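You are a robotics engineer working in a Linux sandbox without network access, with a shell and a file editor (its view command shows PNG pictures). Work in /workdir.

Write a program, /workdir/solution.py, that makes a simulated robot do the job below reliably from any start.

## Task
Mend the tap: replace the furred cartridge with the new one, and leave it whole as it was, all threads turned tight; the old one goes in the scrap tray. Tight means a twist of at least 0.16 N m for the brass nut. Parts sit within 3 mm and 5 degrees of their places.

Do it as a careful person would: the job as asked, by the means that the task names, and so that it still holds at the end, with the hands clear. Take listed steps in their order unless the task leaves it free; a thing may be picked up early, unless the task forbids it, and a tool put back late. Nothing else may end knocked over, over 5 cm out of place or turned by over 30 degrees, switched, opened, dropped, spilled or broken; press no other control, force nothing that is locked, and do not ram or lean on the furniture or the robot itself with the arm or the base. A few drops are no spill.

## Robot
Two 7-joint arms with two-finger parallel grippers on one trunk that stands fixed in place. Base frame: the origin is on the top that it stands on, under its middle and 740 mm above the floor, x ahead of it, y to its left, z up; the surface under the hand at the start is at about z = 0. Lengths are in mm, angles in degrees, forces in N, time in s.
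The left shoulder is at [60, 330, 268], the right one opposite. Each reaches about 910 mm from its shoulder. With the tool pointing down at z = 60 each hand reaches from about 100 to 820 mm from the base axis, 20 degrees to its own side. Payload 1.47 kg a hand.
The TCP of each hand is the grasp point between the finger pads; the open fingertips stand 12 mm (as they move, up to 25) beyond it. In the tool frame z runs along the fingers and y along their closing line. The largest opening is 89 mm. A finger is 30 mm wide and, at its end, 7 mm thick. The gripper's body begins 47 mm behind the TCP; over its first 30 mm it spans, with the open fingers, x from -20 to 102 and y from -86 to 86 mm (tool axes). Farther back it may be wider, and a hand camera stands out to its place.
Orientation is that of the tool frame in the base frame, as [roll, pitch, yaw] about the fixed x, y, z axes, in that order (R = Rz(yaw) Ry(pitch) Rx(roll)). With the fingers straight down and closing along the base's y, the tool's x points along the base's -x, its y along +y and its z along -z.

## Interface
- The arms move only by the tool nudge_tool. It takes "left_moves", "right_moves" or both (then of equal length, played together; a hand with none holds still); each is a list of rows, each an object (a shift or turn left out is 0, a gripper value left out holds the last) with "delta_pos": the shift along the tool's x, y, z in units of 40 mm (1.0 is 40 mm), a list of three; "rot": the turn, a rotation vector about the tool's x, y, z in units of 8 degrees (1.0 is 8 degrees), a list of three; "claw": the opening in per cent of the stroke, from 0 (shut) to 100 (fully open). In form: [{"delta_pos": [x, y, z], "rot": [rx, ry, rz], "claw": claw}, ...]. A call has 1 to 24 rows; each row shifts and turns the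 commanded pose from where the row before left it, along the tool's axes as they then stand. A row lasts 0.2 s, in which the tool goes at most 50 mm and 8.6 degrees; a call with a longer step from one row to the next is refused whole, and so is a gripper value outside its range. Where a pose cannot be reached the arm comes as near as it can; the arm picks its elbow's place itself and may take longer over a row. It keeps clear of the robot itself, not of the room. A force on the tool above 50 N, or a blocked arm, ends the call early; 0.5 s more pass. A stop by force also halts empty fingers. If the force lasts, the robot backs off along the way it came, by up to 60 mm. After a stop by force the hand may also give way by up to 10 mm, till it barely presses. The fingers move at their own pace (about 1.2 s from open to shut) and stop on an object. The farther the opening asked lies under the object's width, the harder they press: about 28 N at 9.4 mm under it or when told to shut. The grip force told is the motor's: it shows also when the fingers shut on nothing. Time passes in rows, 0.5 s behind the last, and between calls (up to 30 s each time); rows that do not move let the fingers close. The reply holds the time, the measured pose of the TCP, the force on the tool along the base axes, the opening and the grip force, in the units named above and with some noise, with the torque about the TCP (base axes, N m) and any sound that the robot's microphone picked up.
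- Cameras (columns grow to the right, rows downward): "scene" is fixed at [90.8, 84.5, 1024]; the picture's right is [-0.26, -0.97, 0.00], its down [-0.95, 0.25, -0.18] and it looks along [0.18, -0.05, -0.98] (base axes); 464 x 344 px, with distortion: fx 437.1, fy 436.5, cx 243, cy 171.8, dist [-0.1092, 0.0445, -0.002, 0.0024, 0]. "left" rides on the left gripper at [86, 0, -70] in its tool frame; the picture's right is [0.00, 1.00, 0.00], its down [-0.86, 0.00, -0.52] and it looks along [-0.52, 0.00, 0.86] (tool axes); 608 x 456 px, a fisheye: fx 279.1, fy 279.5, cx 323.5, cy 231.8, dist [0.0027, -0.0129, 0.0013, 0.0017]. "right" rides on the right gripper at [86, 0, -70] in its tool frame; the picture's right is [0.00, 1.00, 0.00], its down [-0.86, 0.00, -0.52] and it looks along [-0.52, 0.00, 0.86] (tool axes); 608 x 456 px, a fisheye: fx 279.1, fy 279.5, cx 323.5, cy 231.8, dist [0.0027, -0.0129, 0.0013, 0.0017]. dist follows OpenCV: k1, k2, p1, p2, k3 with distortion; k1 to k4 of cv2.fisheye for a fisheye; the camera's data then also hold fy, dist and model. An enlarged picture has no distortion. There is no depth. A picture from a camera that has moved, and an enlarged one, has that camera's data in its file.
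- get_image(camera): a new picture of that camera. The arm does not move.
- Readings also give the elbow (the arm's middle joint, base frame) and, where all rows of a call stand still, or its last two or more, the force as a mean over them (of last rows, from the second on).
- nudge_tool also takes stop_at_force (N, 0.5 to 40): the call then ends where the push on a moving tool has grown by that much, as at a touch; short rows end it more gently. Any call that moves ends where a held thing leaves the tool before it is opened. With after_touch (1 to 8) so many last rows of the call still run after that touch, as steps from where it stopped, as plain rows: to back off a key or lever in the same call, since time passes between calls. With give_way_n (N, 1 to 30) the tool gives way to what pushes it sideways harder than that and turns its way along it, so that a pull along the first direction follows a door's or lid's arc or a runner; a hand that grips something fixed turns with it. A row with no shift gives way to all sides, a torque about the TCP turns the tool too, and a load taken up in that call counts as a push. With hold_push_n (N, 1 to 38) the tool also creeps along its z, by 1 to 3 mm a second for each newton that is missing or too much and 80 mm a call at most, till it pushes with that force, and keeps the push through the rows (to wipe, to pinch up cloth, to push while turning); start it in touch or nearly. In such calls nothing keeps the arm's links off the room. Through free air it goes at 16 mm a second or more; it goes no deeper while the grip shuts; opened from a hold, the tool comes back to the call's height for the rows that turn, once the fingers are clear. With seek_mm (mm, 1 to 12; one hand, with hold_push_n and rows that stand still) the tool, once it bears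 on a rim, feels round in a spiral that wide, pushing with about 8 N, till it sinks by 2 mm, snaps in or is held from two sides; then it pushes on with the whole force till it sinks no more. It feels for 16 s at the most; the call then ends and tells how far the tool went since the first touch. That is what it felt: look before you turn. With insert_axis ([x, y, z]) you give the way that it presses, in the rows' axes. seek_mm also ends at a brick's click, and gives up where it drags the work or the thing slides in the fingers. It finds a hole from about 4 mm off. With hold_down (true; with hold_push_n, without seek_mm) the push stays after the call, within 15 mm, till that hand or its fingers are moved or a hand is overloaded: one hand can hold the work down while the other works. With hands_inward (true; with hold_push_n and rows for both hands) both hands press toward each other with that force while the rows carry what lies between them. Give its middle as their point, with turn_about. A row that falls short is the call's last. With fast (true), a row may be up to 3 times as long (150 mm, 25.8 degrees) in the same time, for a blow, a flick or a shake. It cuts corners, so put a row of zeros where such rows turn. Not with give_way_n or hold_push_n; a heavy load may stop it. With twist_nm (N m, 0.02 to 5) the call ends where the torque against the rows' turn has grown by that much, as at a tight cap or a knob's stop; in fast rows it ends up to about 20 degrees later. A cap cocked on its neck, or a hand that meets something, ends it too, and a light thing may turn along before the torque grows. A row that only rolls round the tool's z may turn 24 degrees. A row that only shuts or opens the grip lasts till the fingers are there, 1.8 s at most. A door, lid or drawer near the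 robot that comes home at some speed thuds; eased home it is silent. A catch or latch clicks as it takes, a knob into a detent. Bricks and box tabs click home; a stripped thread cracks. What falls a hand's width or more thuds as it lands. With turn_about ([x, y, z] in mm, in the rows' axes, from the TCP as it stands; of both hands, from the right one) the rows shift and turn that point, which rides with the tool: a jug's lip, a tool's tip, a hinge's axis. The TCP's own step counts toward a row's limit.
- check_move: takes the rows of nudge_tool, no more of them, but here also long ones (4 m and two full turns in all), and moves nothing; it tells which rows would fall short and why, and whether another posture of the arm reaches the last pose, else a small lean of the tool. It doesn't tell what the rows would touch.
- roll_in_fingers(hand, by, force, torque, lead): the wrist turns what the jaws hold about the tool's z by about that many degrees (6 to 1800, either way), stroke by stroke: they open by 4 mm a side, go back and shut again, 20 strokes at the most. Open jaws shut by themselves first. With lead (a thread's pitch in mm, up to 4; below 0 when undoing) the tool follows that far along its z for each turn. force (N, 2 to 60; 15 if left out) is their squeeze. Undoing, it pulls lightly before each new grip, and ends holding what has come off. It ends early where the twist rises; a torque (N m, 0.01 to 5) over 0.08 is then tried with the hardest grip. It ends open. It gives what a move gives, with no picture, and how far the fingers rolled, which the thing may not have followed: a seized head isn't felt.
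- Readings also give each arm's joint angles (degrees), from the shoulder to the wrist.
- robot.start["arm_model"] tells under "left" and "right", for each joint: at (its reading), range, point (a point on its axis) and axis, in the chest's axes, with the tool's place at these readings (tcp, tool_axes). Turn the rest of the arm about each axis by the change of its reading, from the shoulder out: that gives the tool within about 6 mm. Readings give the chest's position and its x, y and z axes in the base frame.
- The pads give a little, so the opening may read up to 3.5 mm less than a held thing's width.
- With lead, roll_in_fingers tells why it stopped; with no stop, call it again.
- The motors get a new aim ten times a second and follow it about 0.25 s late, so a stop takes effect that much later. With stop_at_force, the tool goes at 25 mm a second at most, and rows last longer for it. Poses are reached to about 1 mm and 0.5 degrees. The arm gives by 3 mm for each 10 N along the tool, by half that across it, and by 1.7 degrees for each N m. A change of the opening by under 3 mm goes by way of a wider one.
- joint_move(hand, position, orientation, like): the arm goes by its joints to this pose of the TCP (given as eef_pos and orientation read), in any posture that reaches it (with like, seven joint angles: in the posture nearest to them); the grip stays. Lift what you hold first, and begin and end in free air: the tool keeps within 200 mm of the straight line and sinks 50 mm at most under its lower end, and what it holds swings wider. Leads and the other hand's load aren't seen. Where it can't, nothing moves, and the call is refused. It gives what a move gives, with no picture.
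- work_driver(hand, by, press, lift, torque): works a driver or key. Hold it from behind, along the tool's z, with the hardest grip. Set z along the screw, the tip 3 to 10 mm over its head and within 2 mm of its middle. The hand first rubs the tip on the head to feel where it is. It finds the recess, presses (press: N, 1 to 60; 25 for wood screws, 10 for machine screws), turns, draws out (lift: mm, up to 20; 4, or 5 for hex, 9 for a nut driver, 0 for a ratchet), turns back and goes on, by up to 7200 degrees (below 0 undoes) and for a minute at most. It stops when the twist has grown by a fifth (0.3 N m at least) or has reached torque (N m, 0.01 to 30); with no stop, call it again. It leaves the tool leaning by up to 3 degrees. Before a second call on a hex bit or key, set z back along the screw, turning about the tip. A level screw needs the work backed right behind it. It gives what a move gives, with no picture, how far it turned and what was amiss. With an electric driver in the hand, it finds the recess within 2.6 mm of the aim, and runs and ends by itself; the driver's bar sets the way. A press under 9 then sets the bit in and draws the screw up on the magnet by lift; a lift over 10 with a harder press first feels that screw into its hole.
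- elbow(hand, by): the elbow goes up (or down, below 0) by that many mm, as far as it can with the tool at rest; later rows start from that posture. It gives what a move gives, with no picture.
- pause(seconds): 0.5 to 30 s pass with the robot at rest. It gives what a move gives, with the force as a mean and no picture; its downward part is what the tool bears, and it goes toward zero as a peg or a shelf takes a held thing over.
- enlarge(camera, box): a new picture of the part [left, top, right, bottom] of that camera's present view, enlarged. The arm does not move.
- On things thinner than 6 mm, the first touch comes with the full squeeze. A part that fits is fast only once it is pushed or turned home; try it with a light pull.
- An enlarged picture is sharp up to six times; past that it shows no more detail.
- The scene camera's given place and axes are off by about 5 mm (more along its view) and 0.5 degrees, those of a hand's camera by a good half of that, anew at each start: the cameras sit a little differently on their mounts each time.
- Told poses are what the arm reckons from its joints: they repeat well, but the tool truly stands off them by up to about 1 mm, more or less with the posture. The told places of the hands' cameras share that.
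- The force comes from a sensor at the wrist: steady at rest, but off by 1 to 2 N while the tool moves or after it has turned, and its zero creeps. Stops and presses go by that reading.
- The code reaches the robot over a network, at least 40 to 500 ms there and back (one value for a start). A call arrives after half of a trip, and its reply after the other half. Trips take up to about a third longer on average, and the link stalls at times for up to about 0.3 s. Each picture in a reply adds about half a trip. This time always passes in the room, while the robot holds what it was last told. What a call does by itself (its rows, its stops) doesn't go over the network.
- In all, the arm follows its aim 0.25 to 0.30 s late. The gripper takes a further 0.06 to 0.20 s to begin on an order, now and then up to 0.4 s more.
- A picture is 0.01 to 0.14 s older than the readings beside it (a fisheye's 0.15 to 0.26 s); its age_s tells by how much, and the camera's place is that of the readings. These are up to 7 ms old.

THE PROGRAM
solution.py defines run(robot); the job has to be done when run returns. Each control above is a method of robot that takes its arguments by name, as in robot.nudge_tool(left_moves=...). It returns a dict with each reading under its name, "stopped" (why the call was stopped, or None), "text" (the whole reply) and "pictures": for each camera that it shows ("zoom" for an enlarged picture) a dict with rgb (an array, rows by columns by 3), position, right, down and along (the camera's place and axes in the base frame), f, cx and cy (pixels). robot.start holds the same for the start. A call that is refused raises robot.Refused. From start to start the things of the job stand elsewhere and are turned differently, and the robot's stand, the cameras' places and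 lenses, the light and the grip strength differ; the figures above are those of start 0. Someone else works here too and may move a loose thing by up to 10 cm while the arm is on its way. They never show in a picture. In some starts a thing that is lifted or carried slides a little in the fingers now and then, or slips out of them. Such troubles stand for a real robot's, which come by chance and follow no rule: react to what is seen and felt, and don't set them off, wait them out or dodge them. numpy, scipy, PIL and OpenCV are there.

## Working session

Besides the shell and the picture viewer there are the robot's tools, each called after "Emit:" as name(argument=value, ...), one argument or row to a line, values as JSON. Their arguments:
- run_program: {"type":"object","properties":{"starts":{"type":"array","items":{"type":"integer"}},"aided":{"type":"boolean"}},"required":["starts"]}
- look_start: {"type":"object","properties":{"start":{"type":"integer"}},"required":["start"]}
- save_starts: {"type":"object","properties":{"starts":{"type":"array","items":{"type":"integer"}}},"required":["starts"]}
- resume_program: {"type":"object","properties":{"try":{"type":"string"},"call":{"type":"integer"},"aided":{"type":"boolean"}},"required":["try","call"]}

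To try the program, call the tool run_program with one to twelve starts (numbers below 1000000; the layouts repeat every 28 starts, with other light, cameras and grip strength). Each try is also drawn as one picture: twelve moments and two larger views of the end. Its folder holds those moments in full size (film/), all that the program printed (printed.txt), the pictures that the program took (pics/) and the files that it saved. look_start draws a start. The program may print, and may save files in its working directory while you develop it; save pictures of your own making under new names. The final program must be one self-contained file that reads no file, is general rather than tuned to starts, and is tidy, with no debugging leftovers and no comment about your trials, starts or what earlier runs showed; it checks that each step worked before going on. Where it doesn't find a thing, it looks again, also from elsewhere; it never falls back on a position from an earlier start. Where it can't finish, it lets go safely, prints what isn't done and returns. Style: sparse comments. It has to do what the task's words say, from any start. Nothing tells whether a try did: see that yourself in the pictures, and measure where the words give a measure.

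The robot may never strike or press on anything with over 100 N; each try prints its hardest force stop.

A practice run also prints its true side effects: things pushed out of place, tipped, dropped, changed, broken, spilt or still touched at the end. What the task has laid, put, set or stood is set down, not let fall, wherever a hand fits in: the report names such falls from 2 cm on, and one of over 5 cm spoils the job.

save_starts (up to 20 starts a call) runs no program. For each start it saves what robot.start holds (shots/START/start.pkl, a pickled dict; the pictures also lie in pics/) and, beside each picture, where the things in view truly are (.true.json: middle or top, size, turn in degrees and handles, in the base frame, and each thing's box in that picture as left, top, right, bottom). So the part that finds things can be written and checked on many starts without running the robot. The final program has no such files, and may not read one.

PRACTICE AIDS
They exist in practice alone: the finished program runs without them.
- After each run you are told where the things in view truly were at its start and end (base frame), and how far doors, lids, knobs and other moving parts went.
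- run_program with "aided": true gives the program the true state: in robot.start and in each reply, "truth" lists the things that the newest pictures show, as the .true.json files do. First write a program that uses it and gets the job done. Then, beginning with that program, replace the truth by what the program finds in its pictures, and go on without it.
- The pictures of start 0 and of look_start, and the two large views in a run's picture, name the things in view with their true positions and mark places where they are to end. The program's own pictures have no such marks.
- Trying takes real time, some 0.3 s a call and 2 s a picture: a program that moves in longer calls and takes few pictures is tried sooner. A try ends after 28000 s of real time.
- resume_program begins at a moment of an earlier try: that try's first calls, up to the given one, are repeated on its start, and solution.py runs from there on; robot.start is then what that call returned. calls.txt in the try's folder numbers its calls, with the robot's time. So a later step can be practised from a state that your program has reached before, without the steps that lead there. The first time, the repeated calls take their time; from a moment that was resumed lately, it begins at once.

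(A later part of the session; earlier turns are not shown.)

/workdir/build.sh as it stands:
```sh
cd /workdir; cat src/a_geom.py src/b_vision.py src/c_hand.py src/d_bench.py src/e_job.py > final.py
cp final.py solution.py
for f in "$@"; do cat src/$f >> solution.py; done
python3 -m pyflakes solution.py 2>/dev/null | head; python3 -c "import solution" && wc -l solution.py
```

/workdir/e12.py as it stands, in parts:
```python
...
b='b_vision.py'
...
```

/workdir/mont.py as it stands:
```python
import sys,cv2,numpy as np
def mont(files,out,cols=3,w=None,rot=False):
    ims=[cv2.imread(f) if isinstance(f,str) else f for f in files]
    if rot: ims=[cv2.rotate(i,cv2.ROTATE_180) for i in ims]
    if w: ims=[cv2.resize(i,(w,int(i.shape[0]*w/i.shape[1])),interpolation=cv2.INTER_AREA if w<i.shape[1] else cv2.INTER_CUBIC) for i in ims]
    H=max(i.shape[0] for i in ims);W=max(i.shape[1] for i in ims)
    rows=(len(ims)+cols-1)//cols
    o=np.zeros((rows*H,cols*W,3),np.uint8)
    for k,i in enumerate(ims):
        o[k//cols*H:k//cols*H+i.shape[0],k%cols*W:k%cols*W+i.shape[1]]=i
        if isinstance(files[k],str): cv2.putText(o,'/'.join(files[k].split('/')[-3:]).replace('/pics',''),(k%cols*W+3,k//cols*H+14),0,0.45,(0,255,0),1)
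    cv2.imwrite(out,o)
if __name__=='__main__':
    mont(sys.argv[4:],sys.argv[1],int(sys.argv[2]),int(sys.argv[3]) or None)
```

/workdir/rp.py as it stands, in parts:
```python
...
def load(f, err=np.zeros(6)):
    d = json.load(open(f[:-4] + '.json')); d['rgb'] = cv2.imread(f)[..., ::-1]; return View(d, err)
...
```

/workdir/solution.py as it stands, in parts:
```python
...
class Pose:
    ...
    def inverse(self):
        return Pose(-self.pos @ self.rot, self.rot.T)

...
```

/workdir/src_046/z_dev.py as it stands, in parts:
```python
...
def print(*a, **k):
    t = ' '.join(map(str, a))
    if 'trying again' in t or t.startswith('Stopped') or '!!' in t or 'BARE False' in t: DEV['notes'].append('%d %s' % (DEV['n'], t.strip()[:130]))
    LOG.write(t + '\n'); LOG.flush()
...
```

```bash
cd /workdir; sh build.sh; for r in 047_start23 047_start255; do echo == $r; grep -A14 BLINDED runs/$r/log.txt | grep -v "^ *fit.*match 0\.[0-2]" | cut -c1-190 | sed 's/  */ /g' | awk '/BLINDED/{p=1} p{print} /SEEN/{p=0}'; done; grep -B1 BLINDED runs/047_start23/log.txt | cut -c1-150
```

```text
1602 solution.py
== 047_start23
 BLINDED
206 456.6 r [327.4 191.7 299.1] e [ 0.77 -0.05 0.3 ] yaw 141.1 lean 0.0 F [ 3.8 -3.4 1.5] M [0.52 0.57 0.01] w 50.5 J7 -97 
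209 462.8 r [328.1 192.3 299.1] e [1.47 0.55 0.3 ] yaw -34.5 lean 0.1 F [-0.2 0.2 -0.5] M [-0.04 -0.03 0. ] w 50.5 J7 68 
210 464.6 r [327.1 192.1 299.2] e [0.47 0.35 0.4 ] yaw -38.8 lean 0.1 F [ 0.1 0. -0.9] M [ 0. 0.02 -0.01] w 50.5 J7 72 
 fit n=212 pos [326.63 192.19 117.46] lean 0.2 yaw 51.3 match 0.77
 fit n=212 pos [326.62 192.19 117.45] lean 0.2 yaw 51.3 match 0.77
 fit n=212 pos [327.89 191.2 126.87] lean 2.1 yaw 51.4 match 0.46
 fit n=212 pos [326.62 192.19 117.46] lean 0.2 yaw 51.3 match 0.77
 SEEN new cartridge [326.73 192.12 159.46] yaw 51.3 lean 0.2 true [328.0, 192.0, 159.0] yaw -163.0 tilt 0 @465
 BLINDED
259 583.4 r [328.1 191.9 287. ] e [ 0.38 -0.1 -0.19] yaw 101.5 lean 0.1 F [-2.9 2.7 -2.1] M [-0.41 -0.44 0. ] w 63.2 J7 -55 
262 589.7 r [327.7 192.3 286.5] e [-0.02 0.3 -0.69] yaw -73.7 lean 0.1 F [-4.1 3.5 -2.6] M [-0.54 -0.62 0. ] w 63.2 J7 109 
263 591.5 r [327.9 192.3 286.7] e [ 0.18 0.3 -0.49] yaw -78.5 lean 0.1 F [-4.1 3.8 -2.6] M [-0.56 -0.62 0. ] w 63.2 J7 113 
 fit n=265 pos [326.38 191.58 127.76] lean 0.1 yaw 51.3 match 0.63
 fit n=265 pos [326.38 191.58 127.76] lean 0.1 yaw 51.3 match 0.63
 fit n=265 pos [327.13 190.18 132.9 ] lean 0.5 yaw 51.3 match 0.36
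 fit n=265 pos [326.38 191.58 127.76] lean 0.1 yaw 51.3 match 0.63
 SEEN nut [326.4 191.57 144.26] yaw 51.3 lean 0.1 true [328.0, 191.0, 144.0] yaw -178.0 tilt 0 @592
 BLINDED
285 641.8 r [327.1 191.6 286.8] e [-0.05 -0.16 0.71] yaw 141.0 lean 0.2 F [ 3.8 -3.8 2. ] M [0.57 0.57 0. ] w 69.2 J7 -92 
288 648.1 r [327.3 191.7 287.3] e [ 0.15 -0.06 1.21] yaw -34.0 lean 0.1 F [-0.3 0.2 -0.5] M [-0.04 -0.05 -0.01] w 69.2 J7 71 
289 649.9 r [327.3 191.7 287.1] e [ 0.15 -0.06 1.01] yaw -38.3 lean 0.1 F [-0.2 0.1 -0.2] M [-0.03 -0.03 0. ] w 69.2 J7 75 
 fit n=291 pos [327.4 191.94 123.33] lean 0.3 yaw 51.3 match 0.69
 fit n=291 pos [327.4 191.94 123.34] lean 0.3 yaw 51.3 match 0.69
 SEEN shroud [327.29 191.91 146.34] yaw 51.3 lean 0.3 true [328.0, 191.0, 146.0] yaw -138.0 tilt 0 @650
 BLINDED
348 843.6 r [348.3 217.3 322.4] e [ 0.63 -0.67 1.06] yaw 141.2 lean 0.0 F [ 3.2 -3.2 1.6] M [ 0.49 0.48 -0.01] w 60.5 J7 -91 
351 850.0 r [347.1 217.8 322.4] e [-0.57 -0.17 1.06] yaw -33.6 lean 0.0 F [-1. 0.6 -0.7] M [-0.1 -0.15 0. ] w 60.5 J7 76 
352 851.8 r [347.5 217.7 321.6] e [-0.17 -0.27 0.26] yaw -38.3 lean 0.0 F [-0.4 0.6 -0.2] M [-0.08 -0.06 0. ] w 60.5 J7 81 
 fit n=354 pos [326.28 191.45 171.39] lean 1.4 yaw 51.9 match 0.71
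 fit n=354 pos [326.28 191.45 171.39] lean 1.4 yaw 51.9 match 0.71
 fit n=354 pos [337.74 187.76 195.72] lean 1.4 yaw 51.6 match 0.33
 fit n=354 pos [336.46 188.12 190.29] lean 0.3 yaw 52.8 match 0.32
 SEEN lever [347.35 218.25 180.54] yaw 51.9 lean 1.4 true [349.0, 218.0, 180.0] yaw -128.0 tilt 2 @852
 BLINDED
376 908.2 r [326.9 191.3 339.9] e [ 0.02 -0.59 -0.3 ] yaw 141.3 lean 0.1 F [ 3.6 -3.4 2.3] M [0.51 0.54 0.01] w 40.0 J7 -90 
379 914.5 r [327.2 191.3 339.4] e [ 0.32 -0.59 -0.8 ] yaw -34.0 lean 0.2 F [-0.1 0.4 0. ] M [-0.06 -0.01 0.01] w 40.0 J7 75 
380 916.3 r [327.3 191.4 339.4] e [ 0.42 -0.49 -0.8 ] yaw -38.6 lean 0.2 F [-0.1 0.2 0. ] M [-0.03 -0.01 0.01] w 40.0 J7 79 
 fit n=382 pos [326.62 191.64 191.64] lean 0.1 yaw 51.3 match 0.76
 fit n=382 pos [326.62 191.64 191.64] lean 0.1 yaw 51.3 match 0.76
 fit n=382 pos [327.44 190.72 193.81] lean 1.5 yaw 51.3 match 0.53
 fit n=382 pos [326.62 191.64 191.64] lean 0.1 yaw 51.3 match 0.76
 SEEN cap [326.62 191.65 198.64] yaw 51.3 lean 0.1 true [328.0, 191.0, 198.0] yaw -129.0 tilt 0 @916
== 047_start255
 BLINDED
150 332.5 r [309. 209.4 298.5] e [-0.84 0.22 -0.14] yaw -161.8 lean 0.1 F [ 5.2 -2.4 1.6] M [0.32 0.81 0. ] w 50.5 J7 -126 
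153 338.9 r [309.2 209.5 298.6] e [-0.64 0.32 -0.04] yaw 23.4 lean 0.3 F [-3.1 1.3 -0.6] M [-0.18 -0.47 0. ] w 50.5 J7 42 
154 340.7 r [309.5 209.5 298.5] e [-0.34 0.32 -0.14] yaw 18.5 lean 0.3 F [-3.1 1.2 -0.7] M [-0.17 -0.48 0. ] w 50.5 J7 46 
 fit n=156 pos [310. 209.35 116.9 ] lean 0.1 yaw 108.5 match 0.75
 fit n=156 pos [310. 209.35 116.9 ] lean 0.1 yaw 108.5 match 0.75
 fit n=156 pos [310. 209.35 116.9 ] lean 0.1 yaw 108.5 match 0.75
 SEEN new cartridge [310.07 209.38 158.9 ] yaw 108.5 lean 0.1 true [309.0, 210.0, 159.0] yaw -131.0 tilt 0 @341
 BLINDED
207 460.4 r [309.8 209.4 285.8] e [-0.2 0.3 -0.49] yaw 112.9 lean 0.3 F [-4.6 1.7 -1.3] M [-0.23 -0.71 0. ] w 63.2 J7 -47 
210 466.8 r [309.8 209.1 286.6] e [-0.2 0. 0.31] yaw -62.2 lean 0.1 F [-6.6 3. -1.7] M [-0.4 -1.03 0. ] w 63.2 J7 121 
211 468.6 r [309.9 209.1 286.8] e [-0.1 0. 0.51] yaw -66.6 lean 0.1 F [-6.5 2.9 -1.9] M [-0.39 -1.01 -0.01] w 63.2 J7 125 
 fit n=213 pos [310.52 208.64 126.9 ] lean 0.0 yaw 108.5 match 0.61
 fit n=213 pos [310.52 208.64 126.89] lean 0.0 yaw 108.5 match 0.62
 fit n=213 pos [311.06 207.66 131.84] lean 0.7 yaw 108.5 match 0.37
 fit n=213 pos [310.52 208.64 126.89] lean 0.0 yaw 108.5 match 0.62
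 SEEN nut [310.52 208.64 143.39] yaw 108.5 lean 0.0 true [310.0, 209.0, 144.0] yaw -33.0 tilt 0 @469
 BLINDED
232 518.8 r [309.9 209.3 285.5] e [ 0.06 -0.24 -0.12] yaw -161.7 lean 0.4 F [ 5.3 -2.5 1.3] M [0.34 0.84 0. ] w 70.1 J7 -136 
235 525.2 r [309.7 209. 285.8] e [-0.14 -0.54 0.18] yaw 23.2 lean 0.2 F [-2.8 1.2 -0.7] M [-0.15 -0.43 0. ] w 70.1 J7 31 
236 527.0 r [309.7 209.1 285.8] e [-0.14 -0.44 0.18] yaw 18.7 lean 0.2 F [-3. 1.3 -0.7] M [-0.18 -0.45 -0.01] w 70.1 J7 35 
 fit n=238 pos [310.52 209.6 122.95] lean 0.3 yaw 108.6 match 0.68
 fit n=238 pos [310.52 209.6 122.95] lean 0.3 yaw 108.6 match 0.68
 SEEN shroud [310.46 209.48 145.95] yaw 108.6 lean 0.3 true [310.0, 210.0, 146.0] yaw -71.0 tilt 0 @527
 BLINDED
257 577.2 r [299.5 241. 319.3] e [-0.91 -0.29 -1.12] yaw -161.8 lean 0.1 F [ 5.4 -2.7 1.3] M [ 0.36 0.84 -0.01] w 60.5 J7 -139 
260 583.6 r [299.2 240.8 319.7] e [-1.21 -0.49 -0.72] yaw 23.1 lean 0.0 F [-3.3 1.2 -0.8] M [-0.17 -0.51 0. ] w 60.5 J7 27 
261 585.4 r [299.5 240.9 319.5] e [-0.91 -0.39 -0.92] yaw 18.6 lean 0.1 F [-2.8 1.3 -0.9] M [-0.19 -0.44 -0.01] w 60.5 J7 31 
 fit n=263 pos [310.97 209.47 171.14] lean 0.6 yaw 108.4 match 0.68
 fit n=263 pos [310.97 209.47 171.14] lean 0.6 yaw 108.4 match 0.68
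 fit n=263 pos [318.03 216.29 192.52] lean 3.1 yaw 108.7 match 0.34
 fit n=263 pos [317.45 216.49 188.75] lean 0.6 yaw 109.0 match 0.32
 SEEN lever [300.32 241.71 180.79] yaw 108.4 lean 0.6 true [299.0, 242.0, 180.0] yaw -71.0 tilt 2 @585
 BLINDED
284 640.4 r [310.5 208.7 338. ] e [0.15 0.13 0.33] yaw -161.7 lean 0.2 F [ 5.4 -2.3 1.5] M [0.32 0.84 0. ] w 40.0 J7 -145 
287 646.8 r [310.8 208.6 338.2] e [0.45 0.03 0.53] yaw 23.4 lean 0.1 F [-3.2 1.5 -0.5] M [-0.2 -0.49 0. ] w 40.0 J7 20 
288 648.6 r [310.9 208.5 338.2] e [ 0.55 -0.07 0.53] yaw 18.7 lean 0.1 F [-2.7 1.4 -0.7] M [-0.19 -0.42 0. ] w 40.0 J7 25 
 fit n=290 pos [310.45 208.76 191.07] lean 0.3 yaw 108.5 match 0.78
 fit n=290 pos [310.45 208.76 191.07] lean 0.3 yaw 108.5 match 0.78
 fit n=290 pos [312.17 209.3 194.31] lean 2.3 yaw 108.5 match 0.56
 fit n=290 pos [310.45 208.76 191.07] lean 0.3 yaw 108.5 match 0.78
 SEEN cap [310.45 208.72 198.07] yaw 108.5 lean 0.3 true [310.0, 209.0, 198.0] yaw -71.0 tilt 0 @649
   SEEN new cartridge [326.6  191.98 159.5 ] yaw 51.3 lean 0.3 true [328.0, 192.0, 159.0] yaw -163.0 tilt 0 @451
   BLINDED
--
   SEEN nut [326.72 191.8  144.49] yaw 51.3 lean 0.1 true [328.0, 191.0, 144.0] yaw -178.0 tilt 0 @578
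   BLINDED
--
   SEEN shroud [327.08 191.91 146.39] yaw 51.3 lean 0.1 true [328.0, 191.0, 146.0] yaw -138.0 tilt 0 @636
   BLINDED
--
   SEEN lever [347.45 217.44 178.91] yaw 51.4 lean 0.3 true [349.0, 218.0, 180.0] yaw -128.0 tilt 2 @836
   BLINDED
--
   SEEN cap [326.37 191.44 198.39] yaw 51.3 lean 0.2 true [328.0, 191.0, 198.0] yaw -129.0 tilt 0 @903
   BLINDED
```

```bash
cd /workdir && diff solution_045.py solution.py; awk 'length>120' solution.py | wc -l; python3 -m pyflakes solution.py; grep -n "open(\|truth\|print(\|#" solution.py | grep -v "hand.open\|spare.open\|def open"; cp -r src src_048; cp solution.py solution_048.py; ls runs | sed 's/.*start//' | sort -n | uniq | awk '$1>=280' | tr '\n' ' '
```

```text
1142c1142
<     def look_at(self, part, pose, views=()):
---
>     def look_at(self, part, pose, views=(), enough=GOOD):
1152c1152
<         return best(fits).pose if best(fits).match > GOOD else None
---
>         return best(fits).pose if best(fits).match > enough else None
1214c1214
<     def approach(self, part):
---
>     def approach(self, part, enough):
1232c1232,1236
<         return self.look_at(part, pose, views), choice
---
>         seen = self.look_at(part, pose, views, enough)
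>         # Glare on the lever is no reason for another grip.
>         if part is LEVER and not views and not (seen and seen.near(pose, 20, 20)):
>             self.tried.pop()
>         return seen, choice
1236c1240
<         misses = []
---
>         refound = []
1240c1244
<             seen, choice = self.approach(part)
---
>             seen, choice = self.approach(part, GOOD - .04 * min(len(refound), 2))
1246,1247c1250,1252
<             elif part in self.on_tap:
<                 self.tap_lost = True
---
>                 continue
>             if part in self.on_tap:
>                 self.find_tap_again()
1249,1250c1254,1255
<                 misses.append(pose)
<                 self.search(part, pose.pos, misses)
---
>                 self.search(part, pose.pos, misses=refound)
>             refound.append(self.where[part])
1502c1507
<         seen = self.look_at(part, seat)
---
>         seen = self.look_at(part, seat) or self.look_at(part, seat, self.views_round(part))
0
366:    seat: float  # height of its foot on the tap
367:    entry: float  # height of its foot where the fit becomes close
368:    hold: float  # fingertips above its foot
745:        # Brightly lit wood overflows the red channel and would pass for yellow.
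830:GOOD = .45  # share of a shape's edges that a picture has to show
831:SKIM, LOW, HIGH, TOP = 48., 112., 220., 285.  # heights that clear the tray, the loose parts, the tap, and all else
832:LAYERS = {OLD: 0, NEW: 0, NUT: 1, SHROUD: 2, LEVER: 3, CAP: 4}  # how many parts lie under each on the tap
833:RUN_IN = 120.  # length of the straight way along the fingers to a grip
836:PARKING = np.array([340., -200, 0])  # parts are set down in free places round here
841:HANDOVER = upright([370, -6, 344], 90)  # of the lever, its handle toward the left hand
861:    # Getting about
954:    # Looking
1070:            # The spout can pass for the lever's handle.
1168:        # Where nothing slid, the shift along x is the steady error between a view from above and one in the hand.
1202:    # Taking and setting down
1233:        # Glare on the lever is no reason for another grip.
1403:    # Work on the tap
1427:            # A nut that has caught on the first thread comes free only after it has been turned in a little.
1467:            # It bears on a chamfer, whose sideways push points to the middle.
1525:    # The job
1575:                print(f'{name}: {trouble}; trying again')
1598:        print(f'Stopped: {trouble}. Not done: ' + ', '.join(name for name, _ in steps))
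python3.13: No module named pyflakes
```

Emit:
run_program(
  starts=[281,284,287,290,291,292,293,294,295,300,303,307],
  aided=false,
)

```text
start 281: the program ran to its end; ended at 680 s after 289 calls; force stops 0; side effects: none; picture: runs/048_start281/film.png
truly, at the start (base frame, mm): mixer tap middle [276.0, 178.0, 72.0], turned -104.0 degrees; new cartridge middle [95.0, -58.0, 17.0], turned -88.0 degrees; chrome shroud middle [264.0, 132.0, 146.0], turned -104.0 degrees; tap lever middle [273.0, 165.0, 181.0], turned -104.0 degrees; lever cap middle [264.0, 132.0, 198.0], turned -104.0 degrees; scrap tray top [330.0, -94.0, 12.0], turned -87.0 degrees; mixer tap leaflet middle [564.0, 156.0, 133.0], turned -91.0 degrees; scrap tray middle [330.0, -94.0, 22.0], turned -87.0 degrees; blue work board middle [285.0, 124.0, 4.0], turned -87.0 degrees
truly, at the end (base frame, mm): mixer tap middle [276.0, 178.0, 72.0], turned -104.0 degrees; new cartridge middle [265.0, 132.0, 159.0], turned -137.0 degrees; chrome shroud middle [265.0, 132.0, 146.0], turned -163.0 degrees; tap lever middle [274.0, 165.0, 181.0], turned -104.0 degrees; lever cap middle [265.0, 132.0, 198.0], turned 46.0 degrees; furred cartridge middle [332.0, -93.0, 54.0], turned -85.0 degrees; scrap tray top [331.0, -94.0, 12.0], turned -87.0 degrees; blue work board middle [285.0, 124.0, 4.0], turned -87.0 degrees; mixer tap leaflet middle [564.0, 156.0, 133.0], turned -91.0 degrees; scrap tray middle [331.0, -94.0, 22.0], turned -87.0 degrees

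start 284: the program ran to its end; ended at 625 s after 295 calls; force stops 0; side effects: none; picture: runs/048_start284/film.png
truly, at the start (base frame, mm): mixer tap middle [337.0, 124.0, 72.0], turned -71.0 degrees; new cartridge middle [150.0, -64.0, 17.0], turned 93.0 degrees; chrome shroud middle [353.0, 79.0, 146.0], turned -71.0 degrees; tap lever middle [342.0, 111.0, 181.0], turned -71.0 degrees; lever cap middle [353.0, 79.0, 198.0], turned -71.0 degrees; scrap tray top [385.0, -133.0, 12.0], turned -86.0 degrees; scrap tray middle [385.0, -133.0, 22.0], turned -86.0 degrees; mixer tap leaflet middle [615.0, 80.0, 133.0], turned -90.0 degrees; blue work board middle [334.0, 84.0, 4.0], turned -86.0 degrees
truly, at the end (base frame, mm): mixer tap middle [338.0, 124.0, 72.0], turned -71.0 degrees; new cartridge middle [354.0, 80.0, 159.0], turned -13.0 degrees; chrome shroud middle [354.0, 80.0, 146.0], turned -72.0 degrees; tap lever middle [343.0, 112.0, 181.0], turned -70.0 degrees; lever cap middle [354.0, 80.0, 198.0], turned -79.0 degrees; furred cartridge middle [387.0, -132.0, 54.0], turned -87.0 degrees; scrap tray top [385.0, -133.0, 12.0], turned -86.0 degrees; blue work board middle [334.0, 84.0, 4.0], turned -86.0 degrees; mixer tap leaflet middle [615.0, 80.0, 133.0], turned -90.0 degrees; scrap tray middle [385.0, -133.0, 22.0], turned -86.0 degrees

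start 287: the program ran to its end; ended at 519 s after 246 calls; force stops 0; side effects: none; picture: runs/048_start287/film.png
truly, at the start (base frame, mm): mixer tap middle [279.0, 140.0, 72.0], turned -62.0 degrees; new cartridge middle [182.0, -37.0, 50.0], turned -179.0 degrees; chrome shroud middle [301.0, 98.0, 146.0], turned -62.0 degrees; tap lever middle [286.0, 129.0, 181.0], turned -62.0 degrees; lever cap middle [301.0, 98.0, 198.0], turned -62.0 degrees; scrap tray top [337.0, -123.0, 12.0], turned -87.0 degrees; scrap tray middle [337.0, -123.0, 22.0], turned -87.0 degrees; mixer tap leaflet middle [565.0, 80.0, 133.0], turned -90.0 degrees; blue work board middle [292.0, 95.0, 4.0], turned -87.0 degrees
truly, at the end (base frame, mm): mixer tap middle [280.0, 141.0, 72.0], turned -62.0 degrees; new cartridge middle [303.0, 99.0, 159.0], turned -62.0 degrees; chrome shroud middle [302.0, 99.0, 146.0], turned -62.0 degrees; tap lever middle [287.0, 129.0, 181.0], turned -62.0 degrees; lever cap middle [302.0, 99.0, 198.0], turned -5.0 degrees; furred cartridge middle [336.0, -122.0, 54.0], turned -88.0 degrees; scrap tray top [338.0, -123.0, 12.0], turned -87.0 degrees; blue work board middle [292.0, 95.0, 4.0], turned -87.0 degrees; mixer tap leaflet middle [565.0, 80.0, 133.0], turned -90.0 degrees; scrap tray middle [338.0, -123.0, 22.0], turned -87.0 degrees

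start 290: the program ran to its end; ended at 539 s after 250 calls; force stops 0; side effects: none; picture: runs/048_start290/film.png
truly, at the start (base frame, mm): mixer tap middle [383.0, 189.0, 72.0], turned -94.0 degrees; new cartridge middle [276.0, -41.0, 50.0], turned 30.0 degrees; chrome shroud middle [380.0, 142.0, 146.0], turned -94.0 degrees; tap lever middle [382.0, 176.0, 181.0], turned -94.0 degrees; lever cap middle [380.0, 142.0, 198.0], turned -94.0 degrees; scrap tray top [380.0, -40.0, 12.0], turned -90.0 degrees; scrap tray middle [380.0, -40.0, 22.0], turned -90.0 degrees; mixer tap leaflet middle [615.0, 180.0, 133.0], turned -90.0 degrees; blue work board middle [345.0, 180.0, 4.0], turned -90.0 degrees
truly, at the end (base frame, mm): mixer tap middle [384.0, 190.0, 72.0], turned -94.0 degrees; new cartridge middle [381.0, 142.0, 159.0], turned -50.0 degrees; chrome shroud middle [380.0, 142.0, 146.0], turned -105.0 degrees; tap lever middle [384.0, 177.0, 181.0], turned -95.0 degrees; lever cap middle [380.0, 142.0, 198.0], turned -100.0 degrees; furred cartridge middle [380.0, -38.0, 54.0], turned -90.0 degrees; scrap tray top [381.0, -40.0, 12.0], turned -90.0 degrees; blue work board middle [345.0, 180.0, 4.0], turned -90.0 degrees; mixer tap leaflet middle [615.0, 180.0, 133.0], turned -90.0 degrees; scrap tray middle [381.0, -40.0, 22.0], turned -90.0 degrees

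start 291: the program ran to its end; ended at 572 s after 254 calls; force stops 0; side effects: none; picture: runs/048_start291/film.png
truly, at the start (base frame, mm): mixer tap middle [258.0, 91.0, 72.0], turned -76.0 degrees; new cartridge middle [205.0, -220.0, 50.0], turned -48.0 degrees; chrome shroud middle [269.0, 45.0, 146.0], turned -76.0 degrees; tap lever middle [261.0, 78.0, 181.0], turned -76.0 degrees; lever cap middle [269.0, 45.0, 198.0], turned -76.0 degrees; scrap tray top [351.0, -188.0, 12.0], turned -84.0 degrees; scrap tray middle [351.0, -188.0, 22.0], turned -84.0 degrees; mixer tap leaflet middle [565.0, 30.0, 133.0], turned -90.0 degrees; blue work board middle [295.0, 28.0, 4.0], turned -84.0 degrees
truly, at the end (base frame, mm): mixer tap middle [257.0, 91.0, 72.0], turned -76.0 degrees; new cartridge middle [268.0, 45.0, 159.0], turned 55.0 degrees; chrome shroud middle [268.0, 46.0, 146.0], turned -76.0 degrees; tap lever middle [260.0, 79.0, 181.0], turned -77.0 degrees; lever cap middle [268.0, 45.0, 198.0], turned 104.0 degrees; furred cartridge middle [350.0, -187.0, 54.0], turned -85.0 degrees; scrap tray top [351.0, -188.0, 12.0], turned -84.0 degrees; blue work board middle [294.0, 28.0, 4.0], turned -84.0 degrees; mixer tap leaflet middle [565.0, 30.0, 133.0], turned -90.0 degrees; scrap tray middle [351.0, -188.0, 22.0], turned -84.0 degrees

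start 292: the program ran to its end; ended at 546 s after 250 calls; force stops 0; side effects: none; picture: runs/048_start292/film.png
truly, at the start (base frame, mm): mixer tap middle [369.0, 139.0, 72.0], turned -93.0 degrees; new cartridge middle [212.0, -55.0, 50.0], turned -37.0 degrees; chrome shroud middle [367.0, 92.0, 146.0], turned -93.0 degrees; tap lever middle [369.0, 126.0, 181.0], turned -93.0 degrees; lever cap middle [367.0, 92.0, 198.0], turned -93.0 degrees; scrap tray top [405.0, -78.0, 12.0], turned 43.0 degrees; scrap tray middle [405.0, -78.0, 22.0], turned 43.0 degrees; blue work board middle [338.0, 35.0, 4.0], turned -93.0 degrees; mixer tap leaflet middle [615.0, 30.0, 133.0], turned -90.0 degrees
truly, at the end (base frame, mm): mixer tap middle [368.0, 138.0, 72.0], turned -93.0 degrees; new cartridge middle [365.0, 91.0, 159.0], turned 50.0 degrees; chrome shroud middle [364.0, 91.0, 146.0], turned -99.0 degrees; tap lever middle [366.0, 125.0, 181.0], turned -93.0 degrees; lever cap middle [365.0, 91.0, 198.0], turned -111.0 degrees; furred cartridge middle [403.0, -80.0, 54.0], turned 44.0 degrees; scrap tray top [404.0, -79.0, 12.0], turned 43.0 degrees; blue work board middle [336.0, 34.0, 4.0], turned -93.0 degrees; mixer tap leaflet middle [615.0, 30.0, 133.0], turned -90.0 degrees; scrap tray middle [404.0, -79.0, 22.0], turned 43.0 degrees

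start 293: the program ran to its end; ended at 600 s after 269 calls; force stops 0; side effects: none; picture: runs/048_start293/film.png
truly, at the start (base frame, mm): mixer tap middle [298.0, 117.0, 72.0], turned -87.0 degrees; new cartridge middle [354.0, -79.0, 50.0], turned 59.0 degrees; chrome shroud middle [301.0, 69.0, 146.0], turned -87.0 degrees; tap lever middle [299.0, 104.0, 181.0], turned -87.0 degrees; lever cap middle [301.0, 69.0, 198.0], turned -87.0 degrees; scrap tray top [237.0, -117.0, 12.0], turned 100.0 degrees; mixer tap leaflet middle [562.0, 67.0, 133.0], turned -91.0 degrees; scrap tray middle [237.0, -117.0, 22.0], turned 100.0 degrees; blue work board middle [286.0, 35.0, 4.0], turned -84.0 degrees
truly, at the end (base frame, mm): mixer tap middle [299.0, 117.0, 72.0], turned -87.0 degrees; new cartridge middle [301.0, 70.0, 159.0], turned -14.0 degrees; chrome shroud middle [302.0, 69.0, 146.0], turned -93.0 degrees; tap lever middle [300.0, 104.0, 181.0], turned -87.0 degrees; lever cap middle [301.0, 69.0, 198.0], turned -29.0 degrees; furred cartridge middle [238.0, -115.0, 54.0], turned -80.0 degrees; scrap tray top [237.0, -117.0, 12.0], turned 100.0 degrees; blue work board middle [286.0, 35.0, 4.0], turned -84.0 degrees; mixer tap leaflet middle [562.0, 67.0, 133.0], turned -91.0 degrees; scrap tray middle [237.0, -117.0, 22.0], turned 100.0 degrees
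fit the lever: it has shifted in the fingers; trying again

start 294: the program ran to its end; ended at 581 s after 270 calls; force stops 0; side effects: none; picture: runs/048_start294/film.png
truly, at the start (base frame, mm): mixer tap middle [280.0, 228.0, 72.0], turned -72.0 degrees; new cartridge middle [325.0, 30.0, 50.0], turned 33.0 degrees; chrome shroud middle [294.0, 183.0, 146.0], turned -72.0 degrees; tap lever middle [284.0, 216.0, 181.0], turned -72.0 degrees; lever cap middle [294.0, 183.0, 198.0], turned -72.0 degrees; scrap tray top [339.0, -53.0, 12.0], turned -90.0 degrees; blue work board middle [304.0, 167.0, 4.0], turned -90.0 degrees
truly, at the end (base frame, mm): mixer tap middle [280.0, 228.0, 72.0], turned -72.0 degrees; new cartridge middle [295.0, 183.0, 159.0], turned -129.0 degrees; chrome shroud middle [296.0, 183.0, 146.0], turned -72.0 degrees; tap lever middle [285.0, 215.0, 181.0], turned -72.0 degrees; lever cap middle [295.0, 183.0, 198.0], turned -56.0 degrees; furred cartridge middle [341.0, -52.0, 54.0], turned -90.0 degrees; scrap tray top [340.0, -53.0, 12.0], turned -90.0 degrees; blue work board middle [305.0, 167.0, 4.0], turned -90.0 degrees; mixer tap leaflet middle [560.0, 66.0, 133.0], turned -88.0 degrees; scrap tray middle [340.0, -53.0, 22.0], turned -90.0 degrees
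fit the lever: it slipped out of the fingers; trying again

start 295: the program ran to its end; ended at 752 s after 322 calls; force stops 0; side effects: none; picture: runs/048_start295/film.png
truly, at the start (base frame, mm): mixer tap middle [281.0, 231.0, 72.0], turned -59.0 degrees; new cartridge middle [98.0, -43.0, 17.0], turned -86.0 degrees; chrome shroud middle [305.0, 190.0, 146.0], turned -59.0 degrees; tap lever middle [288.0, 220.0, 181.0], turned -59.0 degrees; lever cap middle [305.0, 190.0, 198.0], turned -59.0 degrees; scrap tray top [330.0, -40.0, 12.0], turned -90.0 degrees; mixer tap leaflet middle [564.0, 175.0, 133.0], turned -89.0 degrees; scrap tray middle [330.0, -40.0, 22.0], turned -90.0 degrees
truly, at the end (base frame, mm): mixer tap middle [281.0, 231.0, 72.0], turned -59.0 degrees; new cartridge middle [306.0, 191.0, 159.0], turned -138.0 degrees; chrome shroud middle [305.0, 191.0, 146.0], turned -69.0 degrees; tap lever middle [289.0, 220.0, 181.0], turned -60.0 degrees; lever cap middle [305.0, 190.0, 198.0], turned -60.0 degrees; furred cartridge middle [334.0, -39.0, 54.0], turned -91.0 degrees; scrap tray top [330.0, -40.0, 12.0], turned -90.0 degrees; blue work board middle [295.0, 180.0, 4.0], turned -90.0 degrees; mixer tap leaflet middle [564.0, 175.0, 133.0], turned -89.0 degrees; scrap tray middle [330.0, -40.0, 22.0], turned -90.0 degrees
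stand the new cartridge up: the hand did not get there; trying again

start 300: the program ran to its end; ended at 643 s after 275 calls; force stops 0; side effects: none; picture: runs/048_start300/film.png
truly, at the start (base frame, mm): mixer tap middle [366.0, 100.0, 72.0], turned -92.0 degrees; new cartridge middle [168.0, -140.0, 42.0], turned -87.0 degrees; chrome shroud middle [364.0, 52.0, 146.0], turned -92.0 degrees; tap lever middle [365.0, 86.0, 181.0], turned -92.0 degrees; lever cap middle [364.0, 52.0, 198.0], turned -92.0 degrees; scrap tray top [311.0, -205.0, 12.0], turned 137.0 degrees; scrap tray middle [311.0, -205.0, 22.0], turned 137.0 degrees; blue work board middle [350.0, 27.0, 4.0], turned -90.0 degrees; mixer tap leaflet middle [610.0, 31.0, 133.0], turned -91.0 degrees
truly, at the end (base frame, mm): mixer tap middle [366.0, 100.0, 72.0], turned -92.0 degrees; new cartridge middle [364.0, 53.0, 159.0], turned 1.0 degrees; chrome shroud middle [364.0, 53.0, 146.0], turned -92.0 degrees; tap lever middle [365.0, 87.0, 181.0], turned -92.0 degrees; lever cap middle [364.0, 53.0, 198.0], turned -92.0 degrees; furred cartridge middle [312.0, -204.0, 54.0], turned -42.0 degrees; scrap tray top [311.0, -205.0, 12.0], turned 137.0 degrees; blue work board middle [350.0, 28.0, 4.0], turned -90.0 degrees; mixer tap leaflet middle [610.0, 31.0, 133.0], turned -91.0 degrees; scrap tray middle [311.0, -205.0, 22.0], turned 137.0 degrees
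fit the lever: the fingers did not close on it; trying again

start 303: the program ran to its end; ended at 643 s after 313 calls; force stops 0; side effects: none; picture: runs/048_start303/film.png
truly, at the start (base frame, mm): mixer tap middle [358.0, 229.0, 72.0], turned -129.0 degrees; new cartridge middle [151.0, -73.0, 17.0], turned -82.0 degrees; chrome shroud middle [328.0, 192.0, 146.0], turned -129.0 degrees; tap lever middle [350.0, 218.0, 181.0], turned -129.0 degrees; lever cap middle [328.0, 192.0, 198.0], turned -129.0 degrees; scrap tray top [362.0, -50.0, 12.0], turned 120.0 degrees; scrap tray middle [362.0, -50.0, 22.0], turned 120.0 degrees; mixer tap leaflet middle [612.0, 161.0, 133.0], turned -89.0 degrees; blue work board middle [341.0, 130.0, 4.0], turned -88.0 degrees
truly, at the end (base frame, mm): mixer tap middle [359.0, 229.0, 72.0], turned -129.0 degrees; new cartridge middle [329.0, 193.0, 159.0], turned -163.0 degrees; chrome shroud middle [329.0, 193.0, 146.0], turned -128.0 degrees; tap lever middle [350.0, 219.0, 181.0], turned -129.0 degrees; lever cap middle [329.0, 192.0, 198.0], turned -127.0 degrees; furred cartridge middle [362.0, -49.0, 54.0], turned -59.0 degrees; scrap tray top [363.0, -49.0, 12.0], turned 120.0 degrees; blue work board middle [341.0, 130.0, 4.0], turned -88.0 degrees; mixer tap leaflet middle [612.0, 161.0, 133.0], turned -89.0 degrees; scrap tray middle [363.0, -49.0, 22.0], turned 120.0 degrees

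start 307: the program ran to its end; ended at 630 s after 289 calls; force stops 0; side effects: none; picture: runs/048_start307/film.png
truly, at the start (base frame, mm): mixer tap middle [329.0, 23.0, 72.0], turned -86.0 degrees; new cartridge middle [169.0, -167.0, 17.0], turned -93.0 degrees; chrome shroud middle [332.0, -24.0, 146.0], turned -86.0 degrees; tap lever middle [330.0, 10.0, 181.0], turned -86.0 degrees; lever cap middle [332.0, -24.0, 198.0], turned -86.0 degrees; scrap tray top [341.0, -238.0, 12.0], turned 24.0 degrees; mixer tap leaflet middle [614.0, 130.0, 133.0], turned -91.0 degrees; scrap tray middle [341.0, -238.0, 22.0], turned 24.0 degrees; blue work board middle [360.0, -16.0, 4.0], turned -90.0 degrees
truly, at the end (base frame, mm): mixer tap middle [330.0, 23.0, 72.0], turned -86.0 degrees; new cartridge middle [333.0, -24.0, 159.0], turned -142.0 degrees; chrome shroud middle [332.0, -23.0, 146.0], turned -86.0 degrees; tap lever middle [330.0, 10.0, 181.0], turned -85.0 degrees; lever cap middle [333.0, -24.0, 198.0], turned -86.0 degrees; furred cartridge middle [344.0, -237.0, 54.0], turned -155.0 degrees; scrap tray top [342.0, -238.0, 12.0], turned 24.0 degrees; blue work board middle [360.0, -16.0, 4.0], turned -90.0 degrees; scrap tray middle [342.0, -238.0, 22.0], turned 24.0 degrees; mixer tap leaflet middle [614.0, 130.0, 133.0], turned -91.0 degrees
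```

```bash
cd /workdir; cmp solution.py solution_048.py && cmp solution.py runs/048_start295/solution.py && echo same; ls runs/048_start295/film; python3 - <<'E'
import glob, cv2
from mont import mont
ims=[]
for d in sorted(glob.glob('runs/048_*')):
    im = cv2.imread(d+'/film.png')[400:600, 985:1255].copy(); im = cv2.resize(im, None, fx=1.45, fy=1.45, interpolation=cv2.INTER_CUBIC)
    cv2.putText(im, d[-3:], (4, 20), 0, .7, (0,255,0), 2); ims.append(im)
mont(ims, 'v/a.png', 4)
E
sed -n 20,75p runs/048_start295/calls.txt | tr '\n' ';'; cat > t48.py <<'E'
from rp import *
np.set_printoptions(precision=1, suppress=True)
mount = Pose(np.array([86,0,-70.]), np.array([[0,1,0],[-.86,0,-.52],[-.52,0,.86]]).T)
fs=[f for f in sorted(glob.glob('runs/048_start295/pics/*.png')) if 26 < int(os.path.basename(f)[:3]) < 125]
for f in fs:
    v = load(f); t = v.told @ mount.inverse(); print(os.path.basename(f), t.pos, 'z', t.rot[:,2].round(2), 'yaw %.0f' % t.yaw)
from mont import mont
mont(fs[:18], 'v/b.png', 6, 260)
E
echo; python3 t48.py
```

```text
same
00_0s.png
01_26s.png
02_63s.png
03_97s.png
04_128s.png
05_171s.png
06_230s.png
07_291s.png
08_373s.png
09_466s.png
10_615s.png
11_752s.png
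20 41.8 s enlarge;21 45.4 s nudge_tool;22 45.6 s get_image;23 46.0 s enlarge;24 47.1 s check_move;25 52.9 s nudge_tool;26 56.4 s nudge_tool;27 56.6 s enlarge;28 57.0 s check_move;29 62.6 s nudge_tool;30 64.4 s nudge_tool;31 64.7 s enlarge;32 76.2 s check_move;33 76.4 s check_move;34 76.6 s check_move;35 81.5 s nudge_tool;36 81.7 s enlarge;37 85.3 s nudge_tool;38 90.9 s nudge_tool;39 92.0 s nudge_tool;40 93.6 s nudge_tool;41 97.2 s check_move;42 97.4 s check_move;43 103.0 s nudge_tool;44 103.3 s get_image;45 106.0 s nudge_tool;46 106.2 s enlarge;47 108.9 s nudge_tool;48 111.8 s nudge_tool;49 113.2 s nudge_tool;50 119.4 s nudge_tool;51 120.3 s nudge_tool;52 121.5 s nudge_tool;53 123.9 s nudge_tool;54 124.2 s check_move;55 127.5 s nudge_tool;56 127.8 s enlarge;57 128.1 s check_move;58 133.8 s nudge_tool;59 135.6 s nudge_tool;60 135.8 s enlarge;61 148.2 s check_move;62 151.8 s nudge_tool;63 152.1 s enlarge;64 155.3 s nudge_tool;65 160.9 s nudge_tool;66 161.9 s nudge_tool;67 163.5 s nudge_tool;68 167.4 s check_move;69 167.7 s check_move;70 170.6 s nudge_tool;71 170.9 s get_image;72 173.7 s nudge_tool;73 173.9 s enlarge;74 176.5 s nudge_tool;75 179.4 s nudge_tool;
029_right.png [387.  -40.1 399.7] z [-0.3  0.1 -0.9] yaw 165
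030_zoom.png [387.  -40.1 399.6] z [-0.3  0.1 -0.9] yaw 165
035_zoom.png [ 96.3 -45.2 310.3] z [-0.  0. -1.] yaw -86
040_zoom.png [ 96.2 -45.1 309.8] z [-0. -0. -1.] yaw 93
047_zoom.png [141.7 -41.  140.8] z [-0.3 -0.  -0.9] yaw 4
058_right.png [ 407.1 -140.8   81.6] z [-0.3  0.2 -0.9] yaw -30
060_zoom.png [ 356.7 -228.4   81.7] z [-0.3  0.2 -0.9] yaw -30
073_zoom.png [ 337.5 -217.   157.2] z [ 0.  0. -1.] yaw -151
078_zoom.png [ 336.8 -217.4  156.4] z [-0.  0. -1.] yaw 29
082_zoom.png [ 336.8 -217.8  137.5] z [-0.  0. -1.] yaw -30
092_right.png [ 403.1 -138.6   76.2] z [-0.  0. -1.] yaw -30
094_zoom.png [ 353.4 -226.    76.9] z [-0.  0. -1.] yaw -30
101_zoom.png [ 343.9 -221.2  142.3] z [ 0.3 -0.2 -0.9] yaw 150
109_zoom.png [ 346.8 -224.9   73.7] z [-0.8  0.5 -0.3] yaw 150
117_zoom.png [306.3 188.5 254.4] z [ 0. -0. -1.] yaw 120
```

View /workdir/v/a.png

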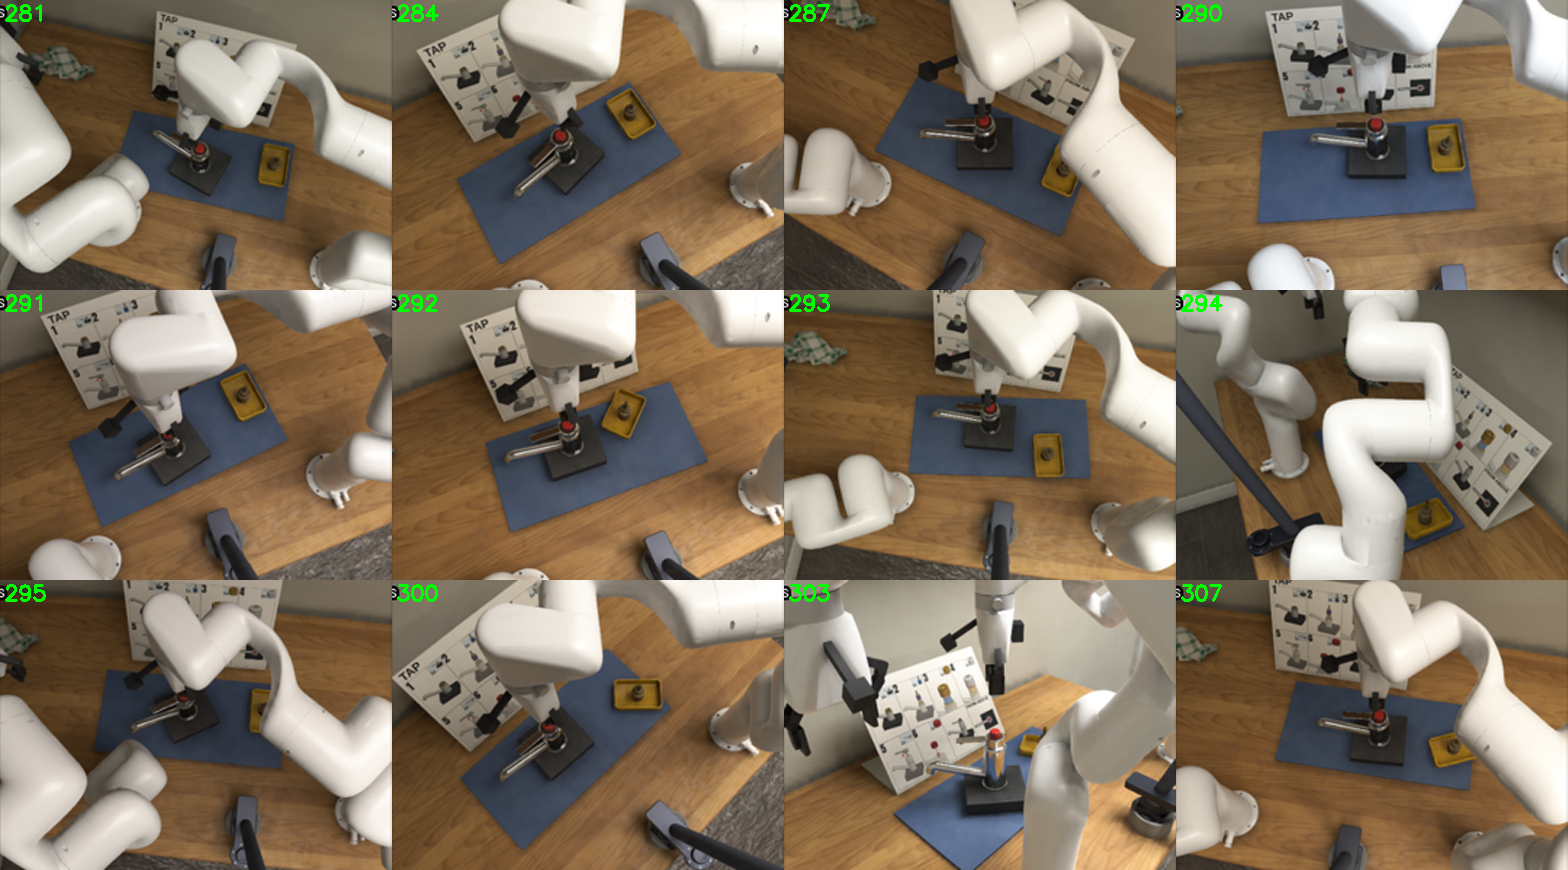

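View /workdir/v/b.png

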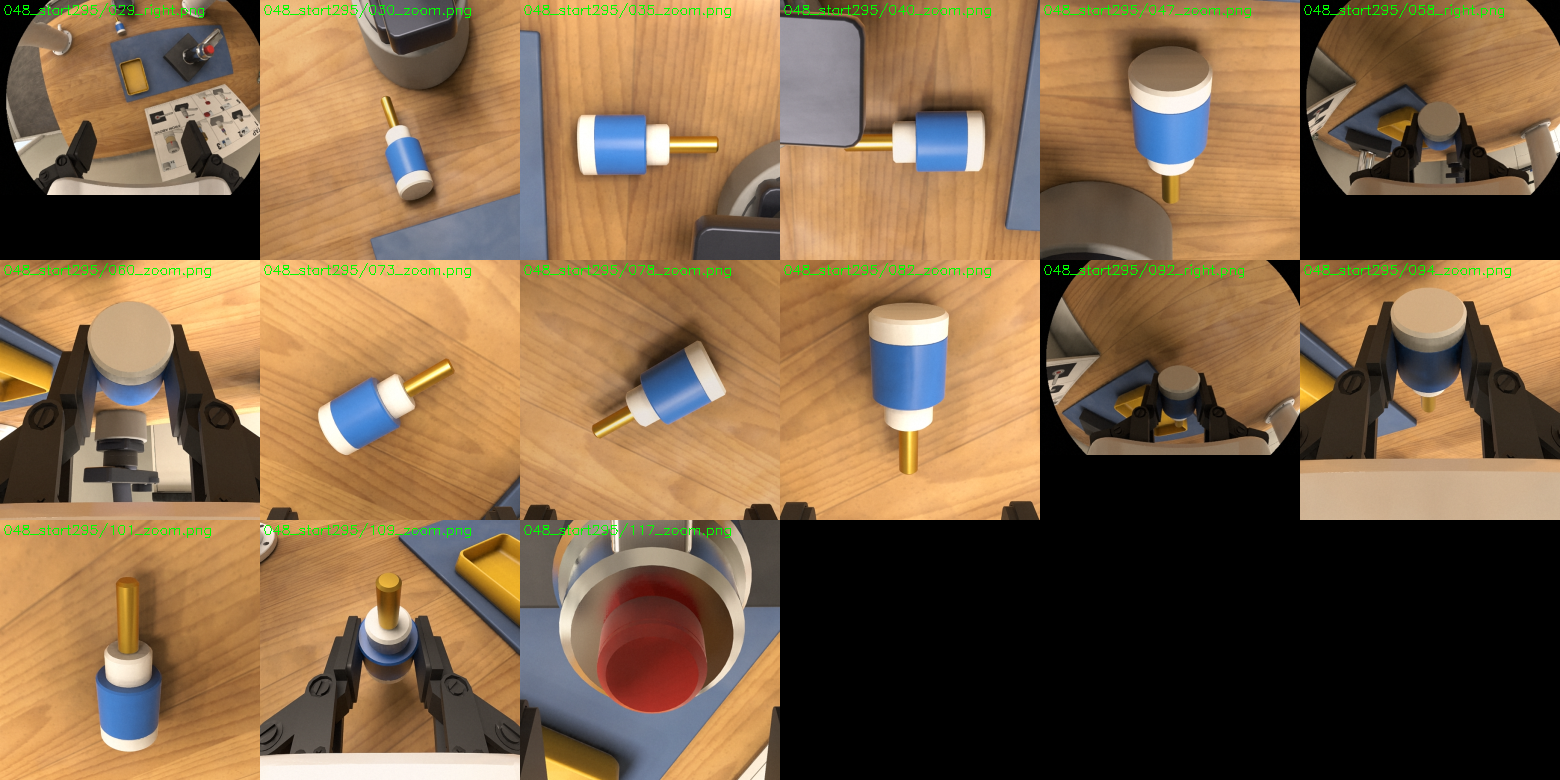

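```bash
cd /workdir && cmp solution.py solution_048.py && echo identical && python3 -m py_compile solution.py && echo compiles && wc -l solution.py && grep -nE "open\(|pickle|truth|imwrite|\.save\(|np\.load" solution.py || true
```

```text
identical
compiles
1602 solution.py
663:    def open(self, opening):
1294:        hand.open(hand.width + 16)
1378:            spare.open(50)
1408:        hand.open(62)
1448:        hand.open(62)
1479:        hand.open(0)
1534:        hand.open(max(hand.width + 8, part.opening if part else 0))
```

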